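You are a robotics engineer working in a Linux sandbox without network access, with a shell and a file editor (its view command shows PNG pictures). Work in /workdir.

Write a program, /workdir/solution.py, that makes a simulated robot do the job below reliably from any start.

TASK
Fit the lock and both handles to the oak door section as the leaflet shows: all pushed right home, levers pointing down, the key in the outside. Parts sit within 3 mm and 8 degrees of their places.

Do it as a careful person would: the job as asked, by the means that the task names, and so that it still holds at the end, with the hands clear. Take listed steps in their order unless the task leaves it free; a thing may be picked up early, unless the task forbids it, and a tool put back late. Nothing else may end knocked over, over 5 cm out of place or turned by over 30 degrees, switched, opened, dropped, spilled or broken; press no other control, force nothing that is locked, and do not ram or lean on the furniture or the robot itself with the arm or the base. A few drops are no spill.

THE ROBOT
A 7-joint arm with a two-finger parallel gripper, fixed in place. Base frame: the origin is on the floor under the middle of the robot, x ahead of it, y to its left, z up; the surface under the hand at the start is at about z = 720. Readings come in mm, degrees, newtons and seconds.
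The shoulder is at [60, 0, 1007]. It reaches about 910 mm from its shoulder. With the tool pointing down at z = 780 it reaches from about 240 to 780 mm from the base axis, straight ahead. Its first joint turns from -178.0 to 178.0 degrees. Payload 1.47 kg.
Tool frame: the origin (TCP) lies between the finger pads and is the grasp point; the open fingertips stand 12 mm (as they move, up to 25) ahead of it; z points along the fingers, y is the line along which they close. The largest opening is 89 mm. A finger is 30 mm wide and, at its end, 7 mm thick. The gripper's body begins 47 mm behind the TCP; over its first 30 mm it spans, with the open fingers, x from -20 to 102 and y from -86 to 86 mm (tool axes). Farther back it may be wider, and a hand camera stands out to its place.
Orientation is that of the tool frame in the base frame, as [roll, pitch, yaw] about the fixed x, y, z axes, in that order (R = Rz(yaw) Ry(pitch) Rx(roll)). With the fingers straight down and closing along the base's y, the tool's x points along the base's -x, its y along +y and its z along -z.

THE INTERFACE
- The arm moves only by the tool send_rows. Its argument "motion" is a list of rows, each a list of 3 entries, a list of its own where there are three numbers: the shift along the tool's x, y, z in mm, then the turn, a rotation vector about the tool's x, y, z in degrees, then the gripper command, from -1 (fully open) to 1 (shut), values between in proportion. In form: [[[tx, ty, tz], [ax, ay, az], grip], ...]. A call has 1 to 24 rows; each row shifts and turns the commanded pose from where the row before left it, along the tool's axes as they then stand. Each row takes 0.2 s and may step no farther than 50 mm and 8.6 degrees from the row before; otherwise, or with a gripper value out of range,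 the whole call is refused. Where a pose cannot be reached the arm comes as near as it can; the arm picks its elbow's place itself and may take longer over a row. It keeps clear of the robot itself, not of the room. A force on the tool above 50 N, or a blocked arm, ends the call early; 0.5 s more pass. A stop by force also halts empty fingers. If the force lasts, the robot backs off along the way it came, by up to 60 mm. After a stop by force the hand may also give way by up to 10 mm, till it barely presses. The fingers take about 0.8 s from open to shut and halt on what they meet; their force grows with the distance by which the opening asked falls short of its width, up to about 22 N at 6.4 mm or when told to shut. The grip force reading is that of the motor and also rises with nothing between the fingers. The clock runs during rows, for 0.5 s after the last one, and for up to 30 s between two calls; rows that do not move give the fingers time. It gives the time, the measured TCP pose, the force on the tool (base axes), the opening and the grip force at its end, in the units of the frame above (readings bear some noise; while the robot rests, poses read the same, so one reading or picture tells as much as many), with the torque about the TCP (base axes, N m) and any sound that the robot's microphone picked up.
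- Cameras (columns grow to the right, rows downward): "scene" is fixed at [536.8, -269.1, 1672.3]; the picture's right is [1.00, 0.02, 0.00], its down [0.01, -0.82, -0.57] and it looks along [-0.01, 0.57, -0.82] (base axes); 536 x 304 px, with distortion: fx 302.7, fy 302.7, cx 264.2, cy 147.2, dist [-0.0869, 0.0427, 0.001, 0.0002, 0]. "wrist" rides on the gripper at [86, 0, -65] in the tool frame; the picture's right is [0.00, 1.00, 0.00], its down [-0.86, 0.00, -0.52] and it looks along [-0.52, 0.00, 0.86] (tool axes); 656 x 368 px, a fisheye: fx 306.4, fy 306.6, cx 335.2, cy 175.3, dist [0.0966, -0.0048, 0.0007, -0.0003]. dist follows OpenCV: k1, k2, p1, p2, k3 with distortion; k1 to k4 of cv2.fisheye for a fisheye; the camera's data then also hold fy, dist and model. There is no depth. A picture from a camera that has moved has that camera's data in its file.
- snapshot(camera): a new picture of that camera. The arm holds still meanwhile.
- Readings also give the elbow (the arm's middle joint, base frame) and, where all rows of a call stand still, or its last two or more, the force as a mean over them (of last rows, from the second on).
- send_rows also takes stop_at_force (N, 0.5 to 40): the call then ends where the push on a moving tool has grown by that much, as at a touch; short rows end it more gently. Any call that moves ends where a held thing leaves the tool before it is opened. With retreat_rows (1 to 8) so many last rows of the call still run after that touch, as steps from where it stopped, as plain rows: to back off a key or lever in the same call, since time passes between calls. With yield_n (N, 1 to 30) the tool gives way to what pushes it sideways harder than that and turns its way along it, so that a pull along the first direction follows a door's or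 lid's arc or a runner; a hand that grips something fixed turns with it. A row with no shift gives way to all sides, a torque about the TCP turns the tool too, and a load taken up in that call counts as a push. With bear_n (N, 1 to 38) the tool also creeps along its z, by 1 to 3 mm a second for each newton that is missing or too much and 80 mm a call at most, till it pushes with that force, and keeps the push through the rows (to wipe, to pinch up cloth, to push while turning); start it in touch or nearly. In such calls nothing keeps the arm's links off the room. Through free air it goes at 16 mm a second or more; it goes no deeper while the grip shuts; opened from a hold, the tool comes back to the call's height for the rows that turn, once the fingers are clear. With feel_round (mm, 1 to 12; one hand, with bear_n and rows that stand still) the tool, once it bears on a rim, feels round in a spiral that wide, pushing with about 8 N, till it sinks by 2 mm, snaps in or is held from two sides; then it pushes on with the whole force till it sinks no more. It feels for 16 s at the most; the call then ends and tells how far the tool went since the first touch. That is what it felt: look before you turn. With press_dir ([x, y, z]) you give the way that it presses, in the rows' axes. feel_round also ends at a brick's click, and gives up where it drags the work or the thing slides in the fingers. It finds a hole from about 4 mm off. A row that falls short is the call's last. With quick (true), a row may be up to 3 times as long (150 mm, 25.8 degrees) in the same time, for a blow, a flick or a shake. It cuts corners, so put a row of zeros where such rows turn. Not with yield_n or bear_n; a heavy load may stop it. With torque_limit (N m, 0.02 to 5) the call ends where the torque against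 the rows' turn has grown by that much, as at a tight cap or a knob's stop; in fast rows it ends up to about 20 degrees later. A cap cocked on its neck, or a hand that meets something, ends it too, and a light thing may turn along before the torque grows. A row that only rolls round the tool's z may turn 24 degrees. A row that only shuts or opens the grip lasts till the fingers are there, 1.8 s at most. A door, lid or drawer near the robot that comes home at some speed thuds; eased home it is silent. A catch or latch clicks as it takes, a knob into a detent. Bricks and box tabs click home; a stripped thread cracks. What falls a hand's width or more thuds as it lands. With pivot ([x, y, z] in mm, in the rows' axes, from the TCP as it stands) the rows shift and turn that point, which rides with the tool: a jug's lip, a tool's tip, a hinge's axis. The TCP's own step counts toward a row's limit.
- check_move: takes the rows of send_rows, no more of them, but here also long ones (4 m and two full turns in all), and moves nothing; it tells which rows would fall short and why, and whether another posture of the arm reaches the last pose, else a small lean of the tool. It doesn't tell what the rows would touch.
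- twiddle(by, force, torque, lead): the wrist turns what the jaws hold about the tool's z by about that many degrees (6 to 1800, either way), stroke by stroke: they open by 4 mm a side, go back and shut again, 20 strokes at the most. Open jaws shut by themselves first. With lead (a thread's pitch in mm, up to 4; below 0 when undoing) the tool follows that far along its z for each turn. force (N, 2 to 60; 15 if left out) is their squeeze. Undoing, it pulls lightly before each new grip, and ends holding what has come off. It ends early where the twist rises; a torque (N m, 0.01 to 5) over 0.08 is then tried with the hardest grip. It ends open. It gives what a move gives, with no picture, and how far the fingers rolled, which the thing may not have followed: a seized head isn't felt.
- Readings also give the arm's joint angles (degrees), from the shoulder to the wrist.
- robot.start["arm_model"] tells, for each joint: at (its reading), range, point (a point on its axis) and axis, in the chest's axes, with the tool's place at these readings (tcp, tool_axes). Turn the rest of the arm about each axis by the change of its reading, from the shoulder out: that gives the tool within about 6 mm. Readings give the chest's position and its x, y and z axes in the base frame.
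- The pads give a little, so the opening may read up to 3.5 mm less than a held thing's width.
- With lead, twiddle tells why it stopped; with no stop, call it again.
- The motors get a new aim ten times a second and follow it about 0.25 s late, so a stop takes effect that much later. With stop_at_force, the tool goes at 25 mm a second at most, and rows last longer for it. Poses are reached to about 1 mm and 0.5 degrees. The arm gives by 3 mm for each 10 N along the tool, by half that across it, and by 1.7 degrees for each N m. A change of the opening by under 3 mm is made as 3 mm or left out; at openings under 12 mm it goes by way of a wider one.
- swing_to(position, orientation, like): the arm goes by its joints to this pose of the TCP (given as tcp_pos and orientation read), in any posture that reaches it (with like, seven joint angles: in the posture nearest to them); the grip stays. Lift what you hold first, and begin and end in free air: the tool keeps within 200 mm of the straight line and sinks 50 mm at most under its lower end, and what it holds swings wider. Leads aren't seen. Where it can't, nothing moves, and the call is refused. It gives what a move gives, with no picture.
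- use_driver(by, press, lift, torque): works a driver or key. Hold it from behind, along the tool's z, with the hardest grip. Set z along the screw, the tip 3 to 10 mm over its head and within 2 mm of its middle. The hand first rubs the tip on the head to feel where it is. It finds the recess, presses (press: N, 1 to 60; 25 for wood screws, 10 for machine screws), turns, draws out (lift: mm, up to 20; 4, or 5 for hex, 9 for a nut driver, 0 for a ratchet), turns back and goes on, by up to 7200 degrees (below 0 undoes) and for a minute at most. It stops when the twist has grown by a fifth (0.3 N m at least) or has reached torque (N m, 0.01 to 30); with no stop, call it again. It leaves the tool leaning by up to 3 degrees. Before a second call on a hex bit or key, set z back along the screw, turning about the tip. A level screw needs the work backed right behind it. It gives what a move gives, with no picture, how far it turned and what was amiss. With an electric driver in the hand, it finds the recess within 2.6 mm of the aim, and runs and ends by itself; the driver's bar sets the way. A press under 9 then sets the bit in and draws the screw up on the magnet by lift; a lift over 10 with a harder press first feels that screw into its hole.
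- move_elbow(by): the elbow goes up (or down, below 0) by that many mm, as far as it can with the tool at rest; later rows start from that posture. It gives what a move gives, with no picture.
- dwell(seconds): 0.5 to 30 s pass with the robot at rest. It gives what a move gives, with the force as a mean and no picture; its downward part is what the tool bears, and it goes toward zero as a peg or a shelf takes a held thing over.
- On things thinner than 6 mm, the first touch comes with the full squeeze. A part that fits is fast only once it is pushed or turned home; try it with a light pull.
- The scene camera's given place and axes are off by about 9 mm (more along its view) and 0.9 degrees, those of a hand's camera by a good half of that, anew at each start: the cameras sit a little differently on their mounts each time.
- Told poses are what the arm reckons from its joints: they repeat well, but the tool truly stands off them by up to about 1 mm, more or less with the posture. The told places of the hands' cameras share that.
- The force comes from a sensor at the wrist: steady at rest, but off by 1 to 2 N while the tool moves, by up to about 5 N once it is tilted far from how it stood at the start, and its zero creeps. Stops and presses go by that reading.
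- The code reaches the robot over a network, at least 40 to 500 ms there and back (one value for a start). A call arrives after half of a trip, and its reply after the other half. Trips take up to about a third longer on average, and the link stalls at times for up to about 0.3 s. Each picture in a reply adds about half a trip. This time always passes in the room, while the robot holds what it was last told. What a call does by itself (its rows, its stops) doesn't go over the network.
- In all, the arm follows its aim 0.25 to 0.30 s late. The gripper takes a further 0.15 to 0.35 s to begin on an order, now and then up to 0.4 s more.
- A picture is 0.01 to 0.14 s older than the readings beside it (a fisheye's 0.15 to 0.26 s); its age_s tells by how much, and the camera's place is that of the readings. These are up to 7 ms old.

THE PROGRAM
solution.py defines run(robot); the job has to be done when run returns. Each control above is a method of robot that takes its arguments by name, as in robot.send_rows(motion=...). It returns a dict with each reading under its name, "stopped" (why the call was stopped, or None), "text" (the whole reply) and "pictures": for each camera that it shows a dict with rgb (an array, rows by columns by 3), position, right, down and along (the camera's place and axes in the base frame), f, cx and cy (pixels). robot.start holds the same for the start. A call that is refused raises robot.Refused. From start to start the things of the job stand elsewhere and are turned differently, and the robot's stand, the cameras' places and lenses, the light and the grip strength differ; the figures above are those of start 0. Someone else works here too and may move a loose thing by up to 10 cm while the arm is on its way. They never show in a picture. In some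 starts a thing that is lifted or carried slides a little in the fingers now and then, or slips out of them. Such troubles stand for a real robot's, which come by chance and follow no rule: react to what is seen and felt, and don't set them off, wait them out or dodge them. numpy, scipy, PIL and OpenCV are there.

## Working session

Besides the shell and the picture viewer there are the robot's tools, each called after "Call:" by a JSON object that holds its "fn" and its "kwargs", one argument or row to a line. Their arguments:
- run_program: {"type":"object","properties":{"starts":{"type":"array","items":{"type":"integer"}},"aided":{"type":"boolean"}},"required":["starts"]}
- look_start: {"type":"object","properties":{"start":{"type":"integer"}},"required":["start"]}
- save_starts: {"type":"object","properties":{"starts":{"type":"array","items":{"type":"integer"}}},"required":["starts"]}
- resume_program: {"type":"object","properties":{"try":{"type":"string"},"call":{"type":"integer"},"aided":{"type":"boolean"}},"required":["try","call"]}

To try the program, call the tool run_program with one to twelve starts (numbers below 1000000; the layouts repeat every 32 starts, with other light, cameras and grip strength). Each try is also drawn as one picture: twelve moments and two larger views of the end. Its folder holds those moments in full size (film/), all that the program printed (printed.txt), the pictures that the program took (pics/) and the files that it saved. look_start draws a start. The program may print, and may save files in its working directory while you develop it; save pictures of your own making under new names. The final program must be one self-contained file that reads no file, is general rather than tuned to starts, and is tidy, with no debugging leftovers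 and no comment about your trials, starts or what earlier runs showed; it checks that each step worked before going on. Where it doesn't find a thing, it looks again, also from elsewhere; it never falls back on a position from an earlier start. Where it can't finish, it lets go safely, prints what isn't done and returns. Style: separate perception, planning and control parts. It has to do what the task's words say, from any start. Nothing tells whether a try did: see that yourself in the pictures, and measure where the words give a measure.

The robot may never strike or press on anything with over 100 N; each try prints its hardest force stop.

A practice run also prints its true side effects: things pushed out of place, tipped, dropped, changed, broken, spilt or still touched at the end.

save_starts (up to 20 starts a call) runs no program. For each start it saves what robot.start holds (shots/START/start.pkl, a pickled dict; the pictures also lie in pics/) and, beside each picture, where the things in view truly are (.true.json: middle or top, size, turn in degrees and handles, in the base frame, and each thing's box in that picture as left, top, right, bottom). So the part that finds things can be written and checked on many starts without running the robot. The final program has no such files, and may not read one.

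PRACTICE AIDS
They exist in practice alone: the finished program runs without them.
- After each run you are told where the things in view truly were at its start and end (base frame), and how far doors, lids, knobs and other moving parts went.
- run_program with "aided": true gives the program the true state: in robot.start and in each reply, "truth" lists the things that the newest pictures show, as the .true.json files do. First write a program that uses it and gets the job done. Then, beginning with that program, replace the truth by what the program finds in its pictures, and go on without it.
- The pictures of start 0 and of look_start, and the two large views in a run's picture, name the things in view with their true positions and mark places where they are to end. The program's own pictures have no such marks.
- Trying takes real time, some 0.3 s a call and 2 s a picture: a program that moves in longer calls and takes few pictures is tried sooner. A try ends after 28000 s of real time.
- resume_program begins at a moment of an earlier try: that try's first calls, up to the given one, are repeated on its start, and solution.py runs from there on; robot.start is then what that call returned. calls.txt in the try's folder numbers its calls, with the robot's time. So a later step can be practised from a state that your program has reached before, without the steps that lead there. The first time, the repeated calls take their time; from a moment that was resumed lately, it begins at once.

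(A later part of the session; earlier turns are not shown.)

```bash
cd /workdir && cat src/cam.py src/fit.py src/kinds.py
```

```text
# =============================================================================
# Perception: pictures, and fitting shapes to the edges in them
# =============================================================================

EDGE_WAYS = 8                       # edges are sorted into so many directions
BORDER = 100                        # blank pixels round the maps of edges


class Mount:
    """Where the hand camera sits in the tool frame; fits correct it."""

    def __init__(self, T):
        self.T = T


class Picture:
    """A picture of the hand camera, with the tool's pose and opening at that moment."""

    def __init__(self, data, tool, opening, mount):
        self.rgb, self.tool, self.mount = data["rgb"], tool, mount
        self.fingers = Thing(fingers_shape(round(opening)), tool)
        self.focal, self.centre = np.array([data["f"], data["fy"]]), np.array([data["cx"], data["cy"]])
        self.distortion = [float(k) for k in data["dist"]]
        self.size = np.array(self.rgb.shape[1::-1])
        opponent = np.array([[0.33, 0.34, 0.33], [0.8, -0.8, 0], [0.45, 0.45, -0.9]], np.float32)
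        tones = self.rgb.astype(np.float32) @ opponent.T
        self.tones = cv2.GaussianBlur(tones * np.float32(140 / np.percentile(tones[..., 0], 75)), (0, 0), 0.6)
        self.explain([])

    def move_to(self, tool):
        self.tool = self.fingers.T = tool

    @property
    def camera(self):
        return self.tool @ self.mount.T

    @property
    def eye(self):
        return self.camera[:3, 3]

    def pixels(self, local):
        """Pixels of points that are given in the camera's frame."""
        off_axis = np.hypot(local[..., 0], local[..., 1]) + 1e-9
        angle = np.arctan2(off_axis, local[..., 2])
        (k1, k2, k3, k4), square = self.distortion, angle * angle
        radius = angle * (1 + square * (k1 + square * (k2 + square * (k3 + square * k4))))
        return local[..., :2] * (radius / off_axis)[..., None] * self.focal + self.centre

    def project(self, points):
        return self.pixels(apply(inv(self.camera), points))

    def sample(self, pixels):
        pixels = np.ascontiguousarray(pixels, np.float32)
        return cv2.remap(self.tones, pixels, None, cv2.INTER_LINEAR, borderMode=cv2.BORDER_REPLICATE)

    def visible(self, points, things):
        """Which points are in the picture, with neither the fingers nor one of the things before them."""
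        pixels = self.project(points)
        seen = np.all((pixels >= 3) & (pixels <= self.size - 4), -1)
        things, eye = [self.fingers, *things], self.eye
        towards = np.array([thing.centre for thing in things]) - eye
        near = (unit(points[seen] - eye) @ towards.T) ** 2 > (towards ** 2).sum(1) - [thing.shape.radius ** 2 for thing in things]
        for thing in itertools.compress(things, near.any(0)):
            seen[seen] = ~thing.hides(eye, points[seen])
        return seen

    def explain(self, things):
        """From now on, searches pass over the edges that these things account for."""
        self.free, self.maps = np.ones(self.rgb.shape[:2], np.uint8), {}
        for thing in [self.fingers, *things]:
            for solid in thing.shape.solids:
                outline = apply(inv(self.camera) @ thing.T, solid.outline)
                backdrop = thing.shape.radius > 150 and np.ptp(solid.corners[:, 2]) < 30     # parts may stand before it
                if not backdrop and outline[:, 2].min() > 5:
                    cv2.fillConvexPoly(self.free, cv2.convexHull(self.pixels(outline).astype(np.int32)), 0)
            points = apply(thing.T, thing.shape.points)
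            for u, v in self.project(points[self.visible(points, [thing])]).astype(int):
                cv2.circle(self.free, (u, v), 2, 0, -1)
        self.free = cv2.erode(self.free, np.ones((5, 5)))

    def evidence(self, scale):
        """Maps, shrunk by scale: of unexplained edges in each direction, and of how ill each colour suits."""
        if scale not in self.maps:
            tones, free = (cv2.resize(image, None, fx=1 / scale, fy=1 / scale, interpolation=cv2.INTER_AREA)
                           for image in (self.tones, self.free.astype(np.float32)))
            gx, gy = (cv2.Scharr(tones, -1, *way, scale=1 / 16) for way in ((1, 0), (0, 1)))
            doubled = ((gy - 1j * gx) ** 2).sum(2) / (np.abs(tones[..., 0]) / 120 + 0.15)
            strength = free ** 2 * np.abs(doubled) / (np.abs(doubled) + 14.0 ** 2)
            layers = [strength * np.cos(np.angle(doubled) - 2 * np.pi * k / EDGE_WAYS).clip(0) ** 2 for k in range(EDGE_WAYS)]
            layers = np.array([cv2.GaussianBlur(cv2.dilate(layer, np.ones((3, 3))), (0, 0), 0.8) for layer in layers])
            layers = np.r_[layers - 0.8 * layers.mean(0), -2 * free * np.moveaxis(colour_misfit(tones), -1, 0)]
            self.maps[scale] = np.pad((60 * layers).astype(np.int8), ((0, 0), (BORDER, BORDER), (BORDER, BORDER)))
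        return self.maps[scale]


def colour_misfit(tones):
    """From 0 to 1, how ill these tones suit GREY, YELLOW and RED."""
    red, yellow = (tones[..., k] / (tones[..., 0] + 15) for k in (1, 2))
    return np.stack([(yellow - 0.25) / 0.2, (0.3 - yellow) / 0.15, (0.45 - red) / 0.2], -1).clip(0, 1)


class Edges:
    """A thing's visible edge points in one picture, each with the steps in tone across it."""

    def __init__(self, picture, thing, things, reach):
        self.picture, self.thing = picture, thing
        points, tangents = thing.shape.edges(apply(inv(thing.T), picture.eye))
        seen = picture.visible(apply(thing.T, points), things)
        pixels = picture.project(apply(thing.T, points))
        along = picture.project(apply(thing.T, points + tangents)) - pixels
        seen &= np.linalg.norm(along, axis=1) > 0.15
        self.rounded = np.flatnonzero(seen) >= len(thing.shape.points)
        self.points, self.origin, along = points[seen], pixels[seen], unit(along[seen])
        self.normals = along @ np.array([[0.0, 1], [-1, 0]])
        self.offsets, self.strengths = np.zeros((2, len(self.points), 4))
        if len(self.points):
            self.find_steps(along, reach)

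    def smeared(self, lines, along, shifts):
        """The mean tones on these lines of pixels as they are shifted along the edge."""
        pixels = lines + np.reshape(shifts, (-1, 1, 1, 1)) * along[:, None]
        return self.picture.sample(pixels.reshape(-1, *lines.shape[1:])).reshape(*pixels.shape[:3], 3).mean(0)

    def find_steps(self, along, reach):
        across = np.arange(-reach - 1.5, reach + 1.6, 0.5)
        lines = self.origin[:, None] + across[:, None] * self.normals[:, None]
        profile = self.smeared(lines, along, (-1.3, 0, 1.3))
        light = np.abs(profile[..., :1]) / 120 + 0.15
        change = profile[:, 2:] - profile[:, :-2]
        if self.rounded.any():              # polished rods have highlights within, so their sides are told by hue
            wide = self.smeared(lines[self.rounded], along[self.rounded], np.arange(-4.5, 5, 1.5))
            hue = wide / (wide[..., :1] + 15)
            change[self.rounded, :, 1:] = 600 * light[self.rounded, 1:-1] * (hue[:, 2:, 1:] - hue[:, :-2, 1:])
            change[self.rounded, :, 0] *= 0.2
        step = np.linalg.norm(change / np.sqrt(light[:, 1:-1]), axis=2)
        before, at, after = step[:, :-2], step[:, 1:-1], step[:, 2:]
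        peaks = np.where((at > before) & (at >= after) & (at > 3.0), at, 0)
        place = across[2:-2] + 0.25 * (before - after) / np.minimum(before - 2 * at + after, -1e-6)
        best = np.argsort(-peaks, 1)[:, :4]
        self.offsets = np.take_along_axis(place, best, 1).clip(-reach - 1, reach + 1)
        self.strengths = np.take_along_axis(peaks, best, 1)

    def misses(self, spread):
        """Each point's way in pixels to its likeliest step, and the trust in that step."""
        moved = np.sum((self.picture.project(apply(self.thing.T, self.points)) - self.origin) * self.normals, 1)
        ways = self.offsets - moved[:, None]
        trust = self.strengths ** 2 / (self.strengths ** 2 + 8.0 ** 2) * np.exp(-0.5 * (ways / spread) ** 2)
        best = np.argmax(trust * self.strengths ** 0.5, 1)[:, None]
        return np.take_along_axis(ways, best, 1)[:, 0], np.take_along_axis(trust, best, 1)[:, 0]

    def slopes(self, about):
        """How the points move across their edges with a twist of the thing in the frame about, and of the camera."""
        points = apply(inv(about) @ self.thing.T, self.points)
        to_camera = inv(self.picture.camera) @ about
        local = apply(to_camera, points)
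        rate = np.sum((self.picture.pixels(local[:, None] + 0.01 * np.eye(3)) - self.picture.pixels(local)[:, None])
                      * self.normals[:, None], 2) / 0.01
        own = rate @ to_camera[:3, :3]
        return np.c_[own, np.radians(np.cross(points, own)), -rate, -np.radians(np.cross(local, rate))]
def fit(things, pictures, others, give, reaches, about=None, mount_give=(1e-4,) * 6):
    """Move the things, as one body, until their edges lie on those in the pictures.

    give tells how far they may be from where they are now: six spreads along and about the axes of the
    frame about, or else the base's axes. With mount_give, the camera's place on the hand is corrected too.
    """
    about, mount = shift(things[0].centre) if about is None else about, pictures[0].mount
    stiffness, drift = 1 / np.r_[give, mount_give] ** 2.0, np.zeros(12)
    for reach in reaches:
        found = [Edges(picture, thing, [*things, *others], reach) for picture in pictures for thing in things]
        for spread in np.geomspace(0.7 * reach, max(0.25 * reach, 0.6), 4):
            H, g = np.diag(stiffness), -stiffness * drift
            for edges in (edges for edges in found if len(edges.points)):
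                ways, trust = edges.misses(spread)
                J = edges.slopes(about)
                weighted = J.T * trust / max(0.7, 0.5 * spread) ** 2
                H, g = H + weighted @ J, g + weighted @ ways
            step = np.linalg.solve(H, g)
            for thing in things:
                thing.T = about @ twist(step[:6]) @ inv(about) @ thing.T
            about, mount.T, drift = about @ twist(step[:6]), mount.T @ twist(step[6:]), drift + step


def support(thing, pictures, others=()):
    """From 0 to 1, how well the pictures bear the thing out, by its edges and its colour."""
    others = [other for other in others if other is not thing]
    trust, misfit = [], [np.zeros(1)]
    probes = apply(thing.T, thing.shape.probes)
    for picture in pictures:
        trust.append(Edges(picture, thing, [thing, *others], 2).misses(1.0)[1])
        tones = picture.sample(picture.project(probes)[None])[0]
        misfit.append(colour_misfit(tones)[range(len(probes)), thing.shape.colours][picture.visible(probes, others)])
    trust = np.concatenate(trust)
    return trust.sum() / (len(trust) + 20) * (1 - 0.6 * np.concatenate(misfit).mean())


def best_pictures(points, pictures, others, count):
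    """For each point, the pictures that show it best: near, and not at their rim."""
    costs = []
    for picture in pictures:
        off_centre = np.abs(picture.project(points) / picture.size - 0.5).max(1)
        cost = np.linalg.norm(points - picture.eye, axis=1) * (1 + 8 * (off_centre - 0.4).clip(0))
        costs.append(np.where(picture.visible(points + 12 * Z, others), cost, np.inf))
    return [[pictures[k] for k in np.argsort(cost)[:count] if cost[k] < 800] for cost in np.transpose(costs)]


def match(shape, poses, spot, moves, picture):
    """How well the shape matches the picture, for each move away from spot and each of the poses there."""
    centres = spot + poses[:, :3, :3] @ shape.centre + poses[:, :3, 3]
    middle = centres.mean(0)
    views = np.argmax(np.einsum("nji,nj->ni", poses[:, :3, :3], picture.eye - centres) @ VIEW_DIRECTIONS.T, 1)
    points, tangents = np.stack([shape.template(view) for view in views], 1) @ poses[:, :3, :3].transpose(0, 2, 1)
    probes = shape.probes @ poses[:, :3, :3].transpose(0, 2, 1)
    points = np.concatenate([points, probes], 1) + spot + poses[:, None, :3, 3]
    pixels = picture.project(points)
    along = picture.project(points[:, :tangents.shape[1]] + tangents) - pixels[:, :tangents.shape[1]]
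    layer = np.round(np.arctan2(along[..., 1], along[..., 0]) / np.pi * EDGE_WAYS).astype(int) % EDGE_WAYS
    layer = np.c_[layer, np.tile(EDGE_WAYS + shape.colours, (len(poses), 1))]
    scale = int(np.clip(round(search_step(shape) * picture.focal[0] / np.linalg.norm(middle - picture.eye) / 2.4), 1, 5))
    maps = picture.evidence(scale)
    cell = np.clip(np.round((pixels + 0.5) / scale - 0.5).astype(int) + BORDER, 0, np.array(maps.shape[:0:-1]) - 1)
    index = np.ravel_multi_index((layer, cell[..., 1], cell[..., 0]), maps.shape)
    steps = np.round((picture.project(middle + moves) - picture.project(middle)) / scale).astype(int) @ (1, maps.shape[2])
    return np.array([maps.take(index + step, mode="clip").sum(1) for step in steps]) / (60 * tangents.shape[1])


def search_step(shape):
    return np.clip(shape.radius / 12, 3.75, 15)


def search(shape, poses, spots, pictures, others, count=24):
    """The likeliest poses of the shape, each one of the given poses moved to within CELL / 2 of a spot."""
    steps = round(CELL / search_step(shape))
    moves = np.array([(a, b, 0) for a, b in itertools.product(((np.arange(steps) + 0.5) / steps - 0.5) * CELL, repeat=2)])
    height = np.mean(poses[:, 2, :3] @ shape.centre + poses[:, 2, 3])
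    found = []
    for spot, views in zip(spots, best_pictures(spots + height * Z, pictures, others, 4)):
        if views:
            scores = sum(match(shape, poses, spot, moves, picture) for picture in views) / (len(views) + 0.5)
            for k in np.argsort(-scores.max(0))[:8]:
                found.append((scores[:, k].max(), shift(spot + moves[scores[:, k].argmax()]) @ poses[k]))
    chosen = []
    for _, T in sorted(found, key=lambda entry: -entry[0])[:60 * count]:
        steps = (inv(T) @ np.array(chosen).reshape(-1, 4, 4))[:, :3]
        gaps = np.linalg.norm(steps @ np.r_[shape.centre, 1] - shape.centre, axis=1)
        crowded = np.sum(gaps < shape.radius) >= 5
        alike = np.any((gaps < 2 * search_step(shape)) & (np.trace(steps, axis1=1, axis2=2) > 2.88))
        if not crowded and not alike and all(other.distance(apply(T, shape.outline), 0) > -9 for other in others):
            chosen.append(T)
        if len(chosen) == count:
            break
    return chosen


CELL = 60.0


def resting(shape, attitudes, step, span=360):
    """Poses of the shape at rest on z = 0 with its centre over the origin, turned round in steps."""
    poses = []
    for attitude in attitudes:
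        centre = apply(attitude, shape.centre)
        grounded = shift(-centre[0], -centre[1], -apply(attitude, shape.outline)[:, 2].min()) @ attitude
        poses += [turn(Z, angle) @ grounded for angle in np.arange(0, span, step)]
    return np.array(poses)


def spots_round(centre, radius):
    steps = np.arange(-(radius // CELL), radius // CELL + 1) * CELL
    return np.array([centre + (a, b, 0) for a, b in itertools.product(steps, steps) if np.hypot(a, b) <= radius])
class Kind:
    """A kind of thing: its shape, how it may lie, and where it belongs in the door.

    twins are turns that leave the shape as it is, doubts are moves after which it looks much the same.
    A part goes in along entry, in its own frame, on or into its anchor; a through part may go either way.
    """

    def __init__(self, name, shape, attitudes=(np.eye(4),), twins=(), doubts=(), homes=(), holders=None,
                 entry=Y, anchor=None, through=False):
        self.name, self.shape, self.attitudes, self.doubts, self.homes = name, shape, attitudes, doubts, homes
        self.twins, self.holders = [np.eye(4), *twins], holders or {}
        self.entry, self.anchor, self.through = entry, anchor, through

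    @cached_property
    def rests(self):
        return resting(self.shape, self.attitudes, np.clip(600 / self.shape.radius, 5, 15))


def both_faces(home):
    """A home on the door's outside, and the one opposite."""
    return [home, shift(home[:3, 3] * (1, -1, 1)) @ turn(Z, 180)]


def either_way(axis, *lengths):
    return [shift(sign * length * axis) for length in lengths for sign in (-1, 1)]


def common_holders(row):
    """Poses, on a board, of parts in the holders that both boards have."""
    return {LEVER: [shift(-105, row, 115) @ turn(Z, a) @ shift(0, 46.6, 0) for a in range(0, 360, 15)],
            PLATE: [shift(20, row, 25.4) @ turn(Z, a) for a in (0, 180)],
            ROSE: [shift(110, row, 25.4) @ turn(Z, a) @ shift(0, 4.9, 0) for a in (0, 180)]}


LOCK = Kind("lock", lock_shape(), [np.eye(4), turn(X, 86.5), turn(X, -86.5)], doubts=[turn(Z, 180)], homes=[np.eye(4)], entry=-Z)
CYLINDER = Kind("cylinder", cylinder_shape(), [turn(Y, -8)], [turn(X, 180)], homes=[shift(-30, 0, -50)], through=True)
SPINDLE = Kind("spindle", spindle_shape(), doubts=either_way(Y, 5), homes=[shift(36, 0, -50)], through=True,
               twins=[turn(Z, a) @ turn(Y, b) for a in (0, 180) for b in (0, 90, 180, 270)][1:])
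PLATE = Kind("keyhole plate", plate_shape(), [turn(X, 90), *(turn(Y, a) for a in range(-90, 91, 45))], [turn(X, 180)],
             [turn(Y, a) for a in range(45, 360, 45)], [shift(-38, -27, -50), shift(-38, 27, -50) @ turn(X, 180)],
             anchor=CYLINDER)
ROSE = Kind("rose", rose_shape(), [turn(X, 90), turn(X, -60), *(turn(Y, a) for a in range(0, 180, 45))], [turn(Y, 180)],
            [shift(0, -9.8, 0) @ turn(Z, 180), *(turn(Y, a) for a in range(30, 180, 30))], both_faces(shift(36, -22, -50)))
LEVER = Kind("lever", lever_shape(), [turn(Y, 90), turn(Y, -90)], homes=both_faces(shift(36, -32, -50)),
             doubts=either_way(Y, 7) + either_way(Z, 7, 15), anchor=SPINDLE)
KEY = Kind("key", key_shape(), twins=[turn(Y, 180)], homes=[shift(-32, -33, -50)], anchor=CYLINDER)
PARTS = LOCK, LEVER, CYLINDER, SPINDLE, KEY, PLATE, ROSE       # the easiest to tell apart come first

DOOR = Kind("door", door_shape(), doubts=[turn(Z, 180), *either_way(X, 12, 24)])
BOARDS = (Kind("lock board", lock_board_shape(),
               holders={**common_holders(-45), LOCK: [shift(30, 50, 74) @ turn(Z, a) for a in (0, 180)]}),
          Kind("cylinder board", cylinder_board_shape(),
               holders={**common_holders(45), CYLINDER: [shift(48.1, -40, 22.8)], SPINDLE: [shift(115, -30, 18.4)],
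                        KEY: [shift(-35, -26.7, 18.6)]}))
LEAFLETS = tuple(Kind("leaflet", leaflet_shape(*size), doubts=either_way(Y, 12, 25)) for size in ((235, 236), (193, 265)))


class Item(Thing):
    """A thing of a known kind, with how well the last pictures bore it out, and its home once it is fitted."""

    def __init__(self, kind, T):
        super().__init__(kind.shape, T)
        self.kind, self.support, self.home = kind, 0.0, None
```

```bash
cd /workdir && cat src/scene.py src/kin.py src/grips.py
```

```text
# =============================================================================
# Perception: what stands where
# =============================================================================

BENCH_HEIGHT = 720.0                # roughly; the door's foot tells it better
SURE = 0.38                         # the least support with which a thing counts as seen
GONE = 0.25                         # with less, a thing is no longer there
HOME_TOLERANCE = 1.2
SEATED = (2, 2, 0.4, 3, 3, 4)        # how far a part in a holder may be from where the holder has it
BENCH_CELL = 10.0
BENCH_RADIUS = 600.0                # the parts lie this near the door
SLIPS = [(0, 0, 0), (0, 4, 0), (0, 9, 0), (4, 0, 0), (-4, 0, 0), (0, 0, 9), (0, 0, -9)]     # along, across, round
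REACH = 880.0                       # nothing farther from the base axis can be picked up


def best_of(items):
    return max(items, key=lambda item: item.support, default=None)


class Scene:
    """The door, the bench top, and the things that have been found."""

    def __init__(self):
        self.door, self.items, self.bench, self.walls = None, [], np.zeros((0, 3)), []

    def without(self, *items):
        return [item for item in self.items if item not in items]

    def of(self, *kinds):
        return [item for item in self.items if item.kind in kinds]

    @property
    def foot(self):
        """The door's frame, lowered to the bench."""
        return self.door.T @ shift(0, 0, -DOOR_HEIGHT)

    @property
    def height(self):
        return BENCH_HEIGHT if self.door is None else self.foot[2, 3]

    def fitted(self):
        return [item for item in self.items if item.home is not None]

    def lift_needed(self, part):
        """How far the part has to rise to be clear of a holder."""
        return 75.0 if part.kind is LEVER and part.T[2, 2] > 0.7 else 45.0

    def free_spots(self, part, count):
        """Points of the bench, apart from each other, with the most room round them for the part."""
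        points = self.bench[np.abs(np.linalg.norm(self.bench[:, :2], axis=1) - 550) < 190][::5]
        radius = np.linalg.norm(points[:, :2], axis=1)
        room = np.min([cdist(points[:, :2], apply(item.T, item.shape.outline[::3])[:, :2]).min(1) for item in self.without(part)], 0)
        inland = (cdist(points, self.bench) < part.shape.radius + 25).sum(1) * BENCH_CELL ** 2 / (np.pi * (part.shape.radius + 25) ** 2)
        worth, spots = np.minimum(room, part.shape.radius + 70) + 200 * inland - 0.25 * np.abs(radius - 520), []
        for _ in range(count):
            spots.append(points[np.argmax(worth)])
            worth[np.linalg.norm(points - spots[-1], axis=1) < 90] = -np.inf
        return spots

    def weigh(self, item, pictures, others, give=None):
        """Fit the item to the pictures that show it best, and note their support."""
        large = item.shape.radius > 150
        views = best_pictures(item.centre[None], pictures, others, 8 if large else 5)[0]
        if views:
            fit([item], views, others, give or ((20, 20, 6, 1, 1, 10) if large else (10, 10, 4, 8, 8, 12)),
                (12, 6, 3) if large else (8, 4, 2.5))
        item.support = support(item, views, others) * min(1, 0.6 + 0.2 * len(views)) if views else 0.0
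        return item

    def polish(self, item, pictures, others, give=None):
        """Weigh the item, and its look-alike poses too; it takes the best of them."""
        self.weigh(item, pictures, others, give)
        for _ in range(3):
            rivals = [self.weigh(Item(item.kind, item.T @ doubt), pictures, others, give) for doubt in item.kind.doubts]
            rival = best_of(rival for rival in rivals if rival.support > item.support + 0.01 and self.has_room(rival, others))
            if rival is None:
                break
            item.T, item.support = rival.T, rival.support
        return item

    def seek(self, kind, spots, pictures, others):
        """The best borne out thing of this kind near the spots that is clear of the others, or None."""
        for picture in pictures:
            picture.explain(others)
        found = [self.weigh(Item(kind, T), pictures, others) for T in search(kind.shape, kind.rests, spots, pictures, others)]
        found = sorted((item for item in found if self.has_room(item, others)), key=lambda item: -item.support)
        found = [self.polish(item, pictures, others) for item in found[:4] if item.support > found[0].support - 0.1]
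        return best_of(item for item in found if self.has_room(item, others))

    def settle(self, part):
        """Put a part that is seen to all but touch the bench right onto it."""
        gap = apply(part.T, part.shape.outline)[:, 2].min() - self.height
        if part.home is None and -5 < gap < 2:
            part.T = shift(0, 0, -gap) @ part.T

    def has_room(self, item, others):
        outline = apply(item.T, item.shape.outline)
        middle = outline[np.linalg.norm(outline - item.centre, axis=1) < 45]
        sunk = item.kind in PARTS and np.any(middle[:, 2] < self.foot[2, 3] - 5)
        return not sunk and all(item.clearance(other, 0) > -6 for other in others)

    def find_door(self, spots, pictures):
        door = self.seek(DOOR, spots, pictures, [])
        if door is not None and door.support > 0.25:
            self.door, self.items = door, [door]
        return self.door is not None

    def calibrate(self, pictures):
        """Fix the door's pose and the camera's place on the hand together."""
        for _ in range(2):
            self.polish(self.door, pictures, [])
            fit([self.door], pictures, [], (10, 10, 10, 1, 1, 5), (10, 6, 4, 2.5, 2), mount_give=(6, 6, 6, 1, 1, 1))
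        self.door.support = support(self.door, pictures)

    def map_bench(self, pictures):
        """Find the points round the door where the pictures show bare bench top."""
        steps = np.arange(-700, 701, BENCH_CELL)
        local = np.array([(a, b, 0) for a, b in itertools.product(steps, steps)])
        points = apply(self.foot, local)
        tones = np.array([np.where(picture.visible(points, self.items)[:, None],
                                   picture.sample(picture.project(points)[None])[0], np.nan) for picture in pictures])
        hues = np.dstack([np.log(tones[..., :1] + 15) / 15, tones[..., 1:] / (tones[..., :1] + 15)])
        usual = np.nanmedian(hues[:, self.door.shape.solids[2].distance(local - DOOR_HEIGHT * Z) < 60], (0, 1))
        votes = (np.abs(hues - usual).max(2) < 0.06).sum(0)
        bare = (votes > 0.6 * np.isfinite(tones[..., 0]).sum(0)).reshape(len(steps), -1).astype(np.uint8)
        bare = cv2.morphologyEx(bare, cv2.MORPH_OPEN, np.ones((3, 3)))
        patches = cv2.connectedComponents(cv2.dilate(bare, np.ones((5, 5))))[1] * bare
        self.bench = np.unique(np.r_[self.bench, points[patches.ravel() == np.bincount(patches[patches > 0]).argmax()]], axis=0)
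        self.put_up_walls()

    def put_up_walls(self):
        """Bar the room beside the bench, which hasn't been looked at."""
        local = apply(inv(self.foot), self.bench)
        self.walls = [Thing(Shape().box(local[:, 0].min() + 100, 600, y, y + side * 60, 0, 600, edges=False), self.foot)
                      for side, y in ((-1, local[:, 1].min() - 80), (1, local[:, 1].max() + 80))]

    def resting_spots(self, centre, radius):
        """Spots round the centre, on the bench and on the boards, near which a part could lie."""
        spots = spots_round(np.r_[centre[:2], self.foot[2, 3]], radius)
        spots = spots[np.linalg.norm(spots[:, :2], axis=1) < REACH]
        on_bench = np.array([np.any(np.abs(self.bench - spot).max(1) < CELL) for spot in spots])
        on_board = np.array([any(board.distance(spot[None], CELL) < CELL / 2 for board in self.of(DOOR, *BOARDS)) for spot in spots])
        return np.r_[spots[on_bench], spots[on_board] + BOARD_THICKNESS * Z]

    def lacks(self, kind):
        return len(self.of(kind)) < max(1, len(kind.homes))

    def keep(self, item, least=SURE):
        if item is not None and item.support > least:
            self.items.append(item)
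        return item in self.items

    def find_missing(self, pictures, centre, radius):
        """Search these pictures for all that isn't known: boards, leaflets, parts in their holders, loose parts."""
        for kind in filter(self.lacks, BOARDS + LEAFLETS):
            self.keep(self.seek(kind, spots_round(np.r_[centre[:2], self.foot[2, 3]], radius + 100), pictures, self.items), 0.48)
        if not len(self.bench):
            self.map_bench(pictures)
        for board in self.of(*BOARDS):
            for kind, poses in board.kind.holders.items():
                if self.lacks(kind):
                    held = [self.weigh(Item(kind, board.T @ T), pictures, self.items, SEATED) for T in poses]
                    best = self.polish(best_of(held), pictures, self.items, SEATED)
                    self.keep(best if self.has_room(best, self.without(board)) else None)
        for kind in PARTS:
            while self.lacks(kind) and self.keep(self.seek(kind, self.resting_spots(centre, radius), pictures, self.items), 0.3):
                pass

    def shows(self, item, pictures):
        """In how many of the pictures most of the item is in view."""
        points, count = apply(item.T, item.shape.points), 0
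        for picture in pictures:
            front = points[~item.hides(picture.eye, points)]
            near = np.linalg.norm(item.centre - picture.eye) < 550
            count += near and picture.visible(front, self.without(item)).mean() > (0.6 if item.kind in PARTS else 0.4)
        return count

    def review(self, pictures, centre, radius):
        """Fit the loose things near the centre to new pictures; forget those that are gone, and return them."""
        gone = []
        for item in self.of(*BOARDS, *LEAFLETS) + self.of(*PARTS):
            if item.home is None and item.distance(centre[None], radius) < radius and self.shows(item, pictures) >= min(2, len(pictures)):
                others = self.without(item)
                if self.polish(item, pictures, others, (4, 4, 1.5, 0.3, 0.3, 2) if item.kind not in PARTS else (4, 4, 3, 6, 6, 6)).support < GONE:
                    gone.append(item)
                    self.items.remove(item)
                elif item.kind in PARTS:
                    self.settle(item)
        return gone

    def confirm(self, part, picture):
        """Fit a part that is about to be taken to a close picture; whether it is still there."""
        seen = Item(part.kind, part.T)
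        fit([seen], [picture], self.without(part), (0.8, 0.8, 0.6, 0.7, 0.7, 1), (8, 4, 2.5))
        part.support = support(seen, [picture], self.without(part))
        if part.support > GONE:
            part.T = seen.T
        return part.support > GONE

    def follow_held(self, part, contact, picture):
        """Fit a part to the picture, given that the pads hold it and that it may have slid between them."""
        line = part.T[:3, :3] @ contact.line
        about = frame(apply(part.T, contact.point), line, np.cross(line, picture.tool[:3, 1]))
        others, roll = self.without(part), 0.3 if contact.flat else 4

        def fitted(slip, give, reaches):
            item = Item(part.kind, about @ twist((slip[0], 0, slip[1], 0, slip[2], 0)) @ inv(about) @ part.T)
            fit([item], [picture], others, give, reaches, about)
            item.support = support(item, [picture], others)
            return item

        steady = fitted(SLIPS[0], (0.5, 0.3, 0.5, roll / 3, 1, 0.3), (6, 3, 2))
        slid = best_of(fitted(slip, (3, 0.3, 3, roll, 6, 0.3), (12, 6, 3, 2)) for slip in SLIPS)
        best = slid if slid.support > steady.support + 0.05 else steady
        part.T, part.support = best.T, best.support

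    def register(self, picture, base):
        """Correct the picture's tool pose by the door or a board in it, and return that pose."""
        if base is not None:
            items = [base, *self.fitted()] if base is self.door else [base]
            body = [Thing(item.shape, item.T) for item in items]
            give = (0.8, 0.8, 0.8, 0.12, 0.12, 0.12) if base is self.door else (1.5, 1.5, 0.8, 0.15, 0.15, 0.4)
            fit(body, [picture], self.without(*items), give, (6, 3, 2), shift(picture.tool[:3, 3]))
            picture.move_to(base.T @ inv(body[0].T) @ picture.tool)
        return picture.tool

    def home_of(self, part):
        return self.door.T @ part.kind.homes[part.home]

    def target(self, part, site, picture):
        """The part's pose at the site, moved along with what it goes on or into, as the picture shows that."""
        for anchor in self.of(part.kind.anchor) if site.home is not None else ():
            end = anchor.shape.outline[:, 1].max() * -np.sign(site.way @ anchor.T[:3, 1]) * Y
            fit([anchor], [picture], self.without(anchor), (0.3, 0.3, 0.3, 0.2, 0.5, 0.2), (4, 2), anchor.T @ shift(end))
            offset = apply(anchor.T, end) - apply(self.home_of(anchor), end)
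            return shift(offset - (part.kind is not KEY) * (offset @ site.way) * site.way) @ site.T
        return site.T

    def place(self, part, site, short):
        part.home = site.home
        part.T = shift(-short * site.way) @ (site.T if site.home is None else self.home_of(part))

    def sides_of(self, way):
        """The door's sides, -1 outside and 1 inside, that show a part which went in this way."""
        return (1,) if way @ self.door.T[:3, 1] < -0.5 else (-1,)

    def inspect(self, pictures):
        """Fit the parts in the door to these pictures; those that are not home, each with the way to push it."""
        for picture in pictures:
            self.register(picture, self.door)
        proud = []
        for part in self.fitted():
            others, home = self.without(part), self.home_of(part)
            axis = home[:3, :3] @ part.kind.entry
            if self.shows(part, pictures):
                rivals = [Item(part.kind, shift(length * axis) @ part.T) for length in (0, -3, 3, -7, 7, -12, 12, -20)]
                for rival in rivals:
                    fit([rival], pictures, others, 0.5 + np.r_[2.5 * np.abs(part.kind.entry), 1, 1, 1], (6, 3, 2), rival.T)
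                    rival.support = support(rival, pictures, others) + 0.03 * (rival is rivals[0])
                part.T, part.support = best_of(rivals).T, best_of(rivals).support
                short = (home - part.T)[:3, 3] @ axis
                if short > HOME_TOLERANCE or (part.kind.through and short < -HOME_TOLERANCE):
                    proud.append((part, np.sign(short) * axis))
        return proud
# =============================================================================
# Planning: the arm's postures
# =============================================================================

WRIST_LENGTH = 247.0                # from the wrist's centre to the TCP


class Kinematics:
    """The arm's joint chain, worked for many postures at once."""

    def __init__(self, start):
        model, chest = start["arm_model"], np.array(start["chest position"], float)
        self.zero = np.array(model["at"], float)
        self.low, self.high = np.array(model["range"], float).T
        self.points = chest + np.array(model["point"], float)
        self.axes = unit(model["axis"])
        self.crosses = np.array([np.cross(np.eye(3), axis) for axis in self.axes])
        axes = np.array(model["tool_axes"], float)
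        self.tool = frame(chest + np.array(model["tcp"], float), axes[0], axes[2])
        self.shoulder = self.points[0]

    def forward(self, q):
        """Tool poses, and each joint's point and axis, for postures q (n x 7)."""
        angles = np.radians(np.atleast_2d(q) - self.zero).T[..., None, None]
        steps = np.tile(np.eye(4), (*angles.shape[:2], 1, 1))
        steps[..., :3, :3] += np.sin(angles) * self.crosses[:, None] + (1 - np.cos(angles)) * (self.crosses @ self.crosses)[:, None]
        steps[..., :3, 3] = self.points[:, None] - np.einsum("jnab,jb->jna", steps[..., :3, :3], self.points)
        chain = np.array(list(itertools.accumulate(steps, np.matmul)))
        points, axes = (np.einsum("jnab,jb->nja", chain[..., :3, :3], vectors) for vectors in (self.points, self.axes))
        return chain[-1] @ self.tool, points + chain[..., :3, 3].swapaxes(0, 1), axes

    def seed(self, T):
        """Elbow-up postures that face the poses T."""
        wrist = T[:, :3, 3] - WRIST_LENGTH * T[:, :3, 2] - self.shoulder
        q = np.tile([0.0, 20, 0, 75, 0, 75, 0], (len(T), 1))
        q[:, 0] = np.degrees(np.arctan2(wrist[:, 1], wrist[:, 0]))
        base = self.forward(q)[0]
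        swing = Rotation.from_matrix(base[:, :3, :3].transpose(0, 2, 1) @ T[:, :3, :3]).as_quat()
        q[:, 6] = np.clip(wrap(2 * np.degrees(np.arctan2(swing[:, 2], swing[:, 3]))), -165, 165)
        return q

    def inverse(self, T, q=None, rounds=40):
        """Postures for the poses T with the elbow kept up, and whether each pose is reached."""
        T = np.asarray(T).reshape(-1, 4, 4)
        q = self.seed(T) if q is None else np.array(np.broadcast_to(q, (len(T), 7)))
        for _ in range(rounds):
            now, points, axes = self.forward(q)
            miss = np.c_[(T[:, :3, 3] - now[:, :3, 3]) / 300,
                         Rotation.from_matrix(T[:, :3, :3] @ now[:, :3, :3].transpose(0, 2, 1)).as_rotvec()]
            if np.abs(miss).max() < 2e-4 and np.abs(q[:, 2]).max() < 1:
                break
            J = np.concatenate([np.cross(axes, now[:, None, :3, 3] - points) / 300, axes], 2).transpose(0, 2, 1)
            pull = np.zeros_like(q)
            pull[:, 2] = -0.3 * np.radians(q[:, 2])
            rest = miss - (J @ pull[:, :, None])[:, :, 0]
            step = pull + (J.transpose(0, 2, 1) @ np.linalg.solve(J @ J.transpose(0, 2, 1) + 4e-4 * np.eye(6),
                                                                 rest[:, :, None]))[:, :, 0]
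            step *= np.minimum(1, 0.35 / np.abs(step).max(1, keepdims=True).clip(1e-9))
            q = np.clip(q + np.degrees(step), self.low + 3, self.high - 3)
        return q, (np.linalg.norm(miss[:, :3], axis=1) < 0.004) & (np.linalg.norm(miss[:, 3:], axis=1) < 0.005)
# =============================================================================
# Planning: ways to hold each kind of part, and how it goes into the door
# =============================================================================

PAD_HALF = 15.0


class Contact:
    """Where the pads touch a part: along a line on either side of a point, on flat or on round faces."""

    def __init__(self, point, closing, line, length, width, flat):
        self.point, self.closing, self.line = np.array(point, float), closing, line
        self.length, self.width, self.flat = length, width, flat

    def grips(self, approach, leans, offsets, depths, cost=0.0, exact=True):
        """Grips whose pads cover enough of the line: turned about the closing axis, moved sideways, and more or less deep."""
        spots = np.linspace(-0.5, 0.5, 21)[:, None] * self.length * self.line
        spots = spots + np.array([-1, 1])[:, None, None] * (0 if self.flat else 2.5) * np.cross(self.closing, self.line)
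        for lean, offset, depth in itertools.product(leans, offsets, depths):
            ahead = apply(turn(self.closing, lean), approach)
            side = unit(np.cross(self.closing, ahead))
            covered = np.all((np.abs(spots @ side - offset) < PAD_HALF - 0.5) & (spots @ ahead < depth - 0.3), 0)
            cover = covered.mean() * self.length / min(self.length, 24)
            place = self.point + offset * side - (fingertip(self.width) - depth) * ahead
            for sign in (1, -1) if cover > 0.55 else ():
                yield Grip(self, frame(place, sign * side, ahead), cost + 2 * max(0, 1 - cover) + max(0, 7 - depth) / 15, exact)

    def corner_grips(self, approach, leans, dip, cost=0.0, exact=True):
        """Leaning grips for a part that lies flat: the pads' lowest corner goes no deeper than dip."""
        for lean in leans:
            ahead = apply(turn(self.closing, lean), approach)
            side = unit(np.cross(self.closing, ahead))
            corner = dip * approach + np.sign(lean) * np.cross(self.closing, approach) * -1.2
            place = self.point + corner - np.sign(side @ approach) * PAD_HALF * side - fingertip(self.width) * ahead
            for sign in (1, -1):
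                yield Grip(self, frame(place, sign * side, ahead), cost + abs(lean) / 60, exact)

    def seated(self, held):
        """The part's pose in the tool frame once the pads have centred and squared it."""
        axis = held[:3, :3] @ (self.closing if self.flat else self.line)
        square = np.sign(axis[1]) * Y if self.flat else unit(axis * (1, 0, 1))
        point, swing = apply(held, self.point), np.cross(axis, square)
        return shift(point * (1, 0, 1)) @ turn(unit(swing), np.degrees(np.linalg.norm(swing))) @ shift(-point) @ held


class Grip:
    """The tool's pose in a part's frame. Only exact grips serve to fit the part; the others just move it."""

    def __init__(self, contact, tool, cost=0.0, exact=True):
        self.contact, self.tool, self.cost, self.exact, self.width = contact, tool, cost, exact, contact.width


def lock_grips():
    for x in (0, -15, 12):
        faceplate = Contact((x, 0, -1.2), Y, X, 60, 22, True)
        yield from faceplate.grips(-Z, range(-45, 46, 15), [0], [8], abs(x) / 30)
        for skew in (-12, -7, 7, 12):
            yield from faceplate.grips(apply(turn(X, skew), -Z), (-15, 0, 15), [0], [8], abs(x) / 30 + abs(skew) / 8, False)
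        for approach in (Y, -Y):
            yield from Contact((x, 0, -37), Z, X, 60, 74, True).grips(approach, (-12, 0, 12), [0], (2, 4), abs(x) / 30, False)


def cylinder_grips():
    for approach, end in itertools.product((Z, -Z), (-1, 1)):
        contact = Contact((-8.2, end * 22.8, 0), X, Y, 20, 32.8, False)
        yield from contact.grips(approach, range(-30, 31, 10), (-7, -4.5, 0, 4.5, 7), (3, 4, 6))


def spindle_grips():
    for roll in (0, 90, 180, 270):
        closing, approach = apply(turn(Y, roll), [X, -Z])
        yield from Contact((0, 0, 0), closing, Y, 60, 7.8, True).grips(approach, range(-33, 34, 11), [0], (2.5, 7))


def disc_grips(middle):
    for roll in range(0, 360, 10):
        closing, approach = apply(turn(Y, roll), [X, -Z])
        contact = Contact((0, middle, 0), closing, Y, 9.7, 49.4, False)
        yield from contact.grips(approach, range(-60, 61, 15), (-9, 0, 9), (4, 7))
        for face in (Y, -Y):
            yield from contact.grips(face, [0], [0], [3.6], exact=False)
            yield from contact.corner_grips(face, (-36, -30, -24, -15, 15, 24, 30, 36), 3.6, 0.5)


def lever_grips():
    for y in (-40, -36, -44):
        yield from Contact((0, y, 0), X, Y, 36, 18.6, True).grips(-Z, range(-30, 31, 10), [0], (20, 12), abs(y + 40) / 20)
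    for z, face, roll in itertools.product((-40, -32, -50, -62), (0, 180), (0, -8, 8, -16, 16, -28, 28)):
        closing, approach = apply(turn(Z, face + roll), [Y, -X])
        contact, cost = Contact((0, -46.6, z), closing, Z, 60, 18.2, False), abs(z + 40) / 20 + abs(roll) / 40
        yield from contact.grips(approach, [0], [0], (6, 4), cost, False)
        for dip in (7.6, 6.2):
            yield from contact.corner_grips(approach, (-45, -38, -31, -24, -15, 15), dip, cost + (7.6 - dip) / 3, False)


def key_grips():
    for approach in (Z, -Z):
        yield from Contact((0, -13.5, 0), X, Y, 16, 24.8, True).grips(approach, range(-30, 31, 10), (-5, 5), (2.5, 7))


class Fitting:
    """How a kind of part is put into the door.

    It first meets something when depth short of home. It may be let go when most_short from home and
    pushed on, with the fingers open by straddle, at its back.
    """

    def __init__(self, grips, depth, most_short, back, straddle=0):
        self.grips, self.depth, self.most_short, self.back, self.straddle = list(grips), depth, most_short, np.array(back, float), straddle


FITTINGS = {LOCK: Fitting(lock_grips(), 74, 34, (12, 0, 0)),
            CYLINDER: Fitting(cylinder_grips(), 55, 16, (-8, -32.8, 0)),
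            SPINDLE: Fitting(spindle_grips(), 77, 44, (0, -54.9, 0)),
            PLATE: Fitting(disc_grips(0), 10.6, 3, (0, -4.8, 0), 37),
            ROSE: Fitting(disc_grips(-4.9), 33, 4, (0, -9.8, 0), 24),
            LEVER: Fitting(lever_grips(), 23, 3, (0, -58.3, 0)),
            KEY: Fitting(key_grips(), 25.4, 2, (0, -26.9, 0))}
STEPS = (LOCK,), (CYLINDER, SPINDLE), (PLATE, ROSE), (LEVER,), (KEY,)      # the leaflet's order
```

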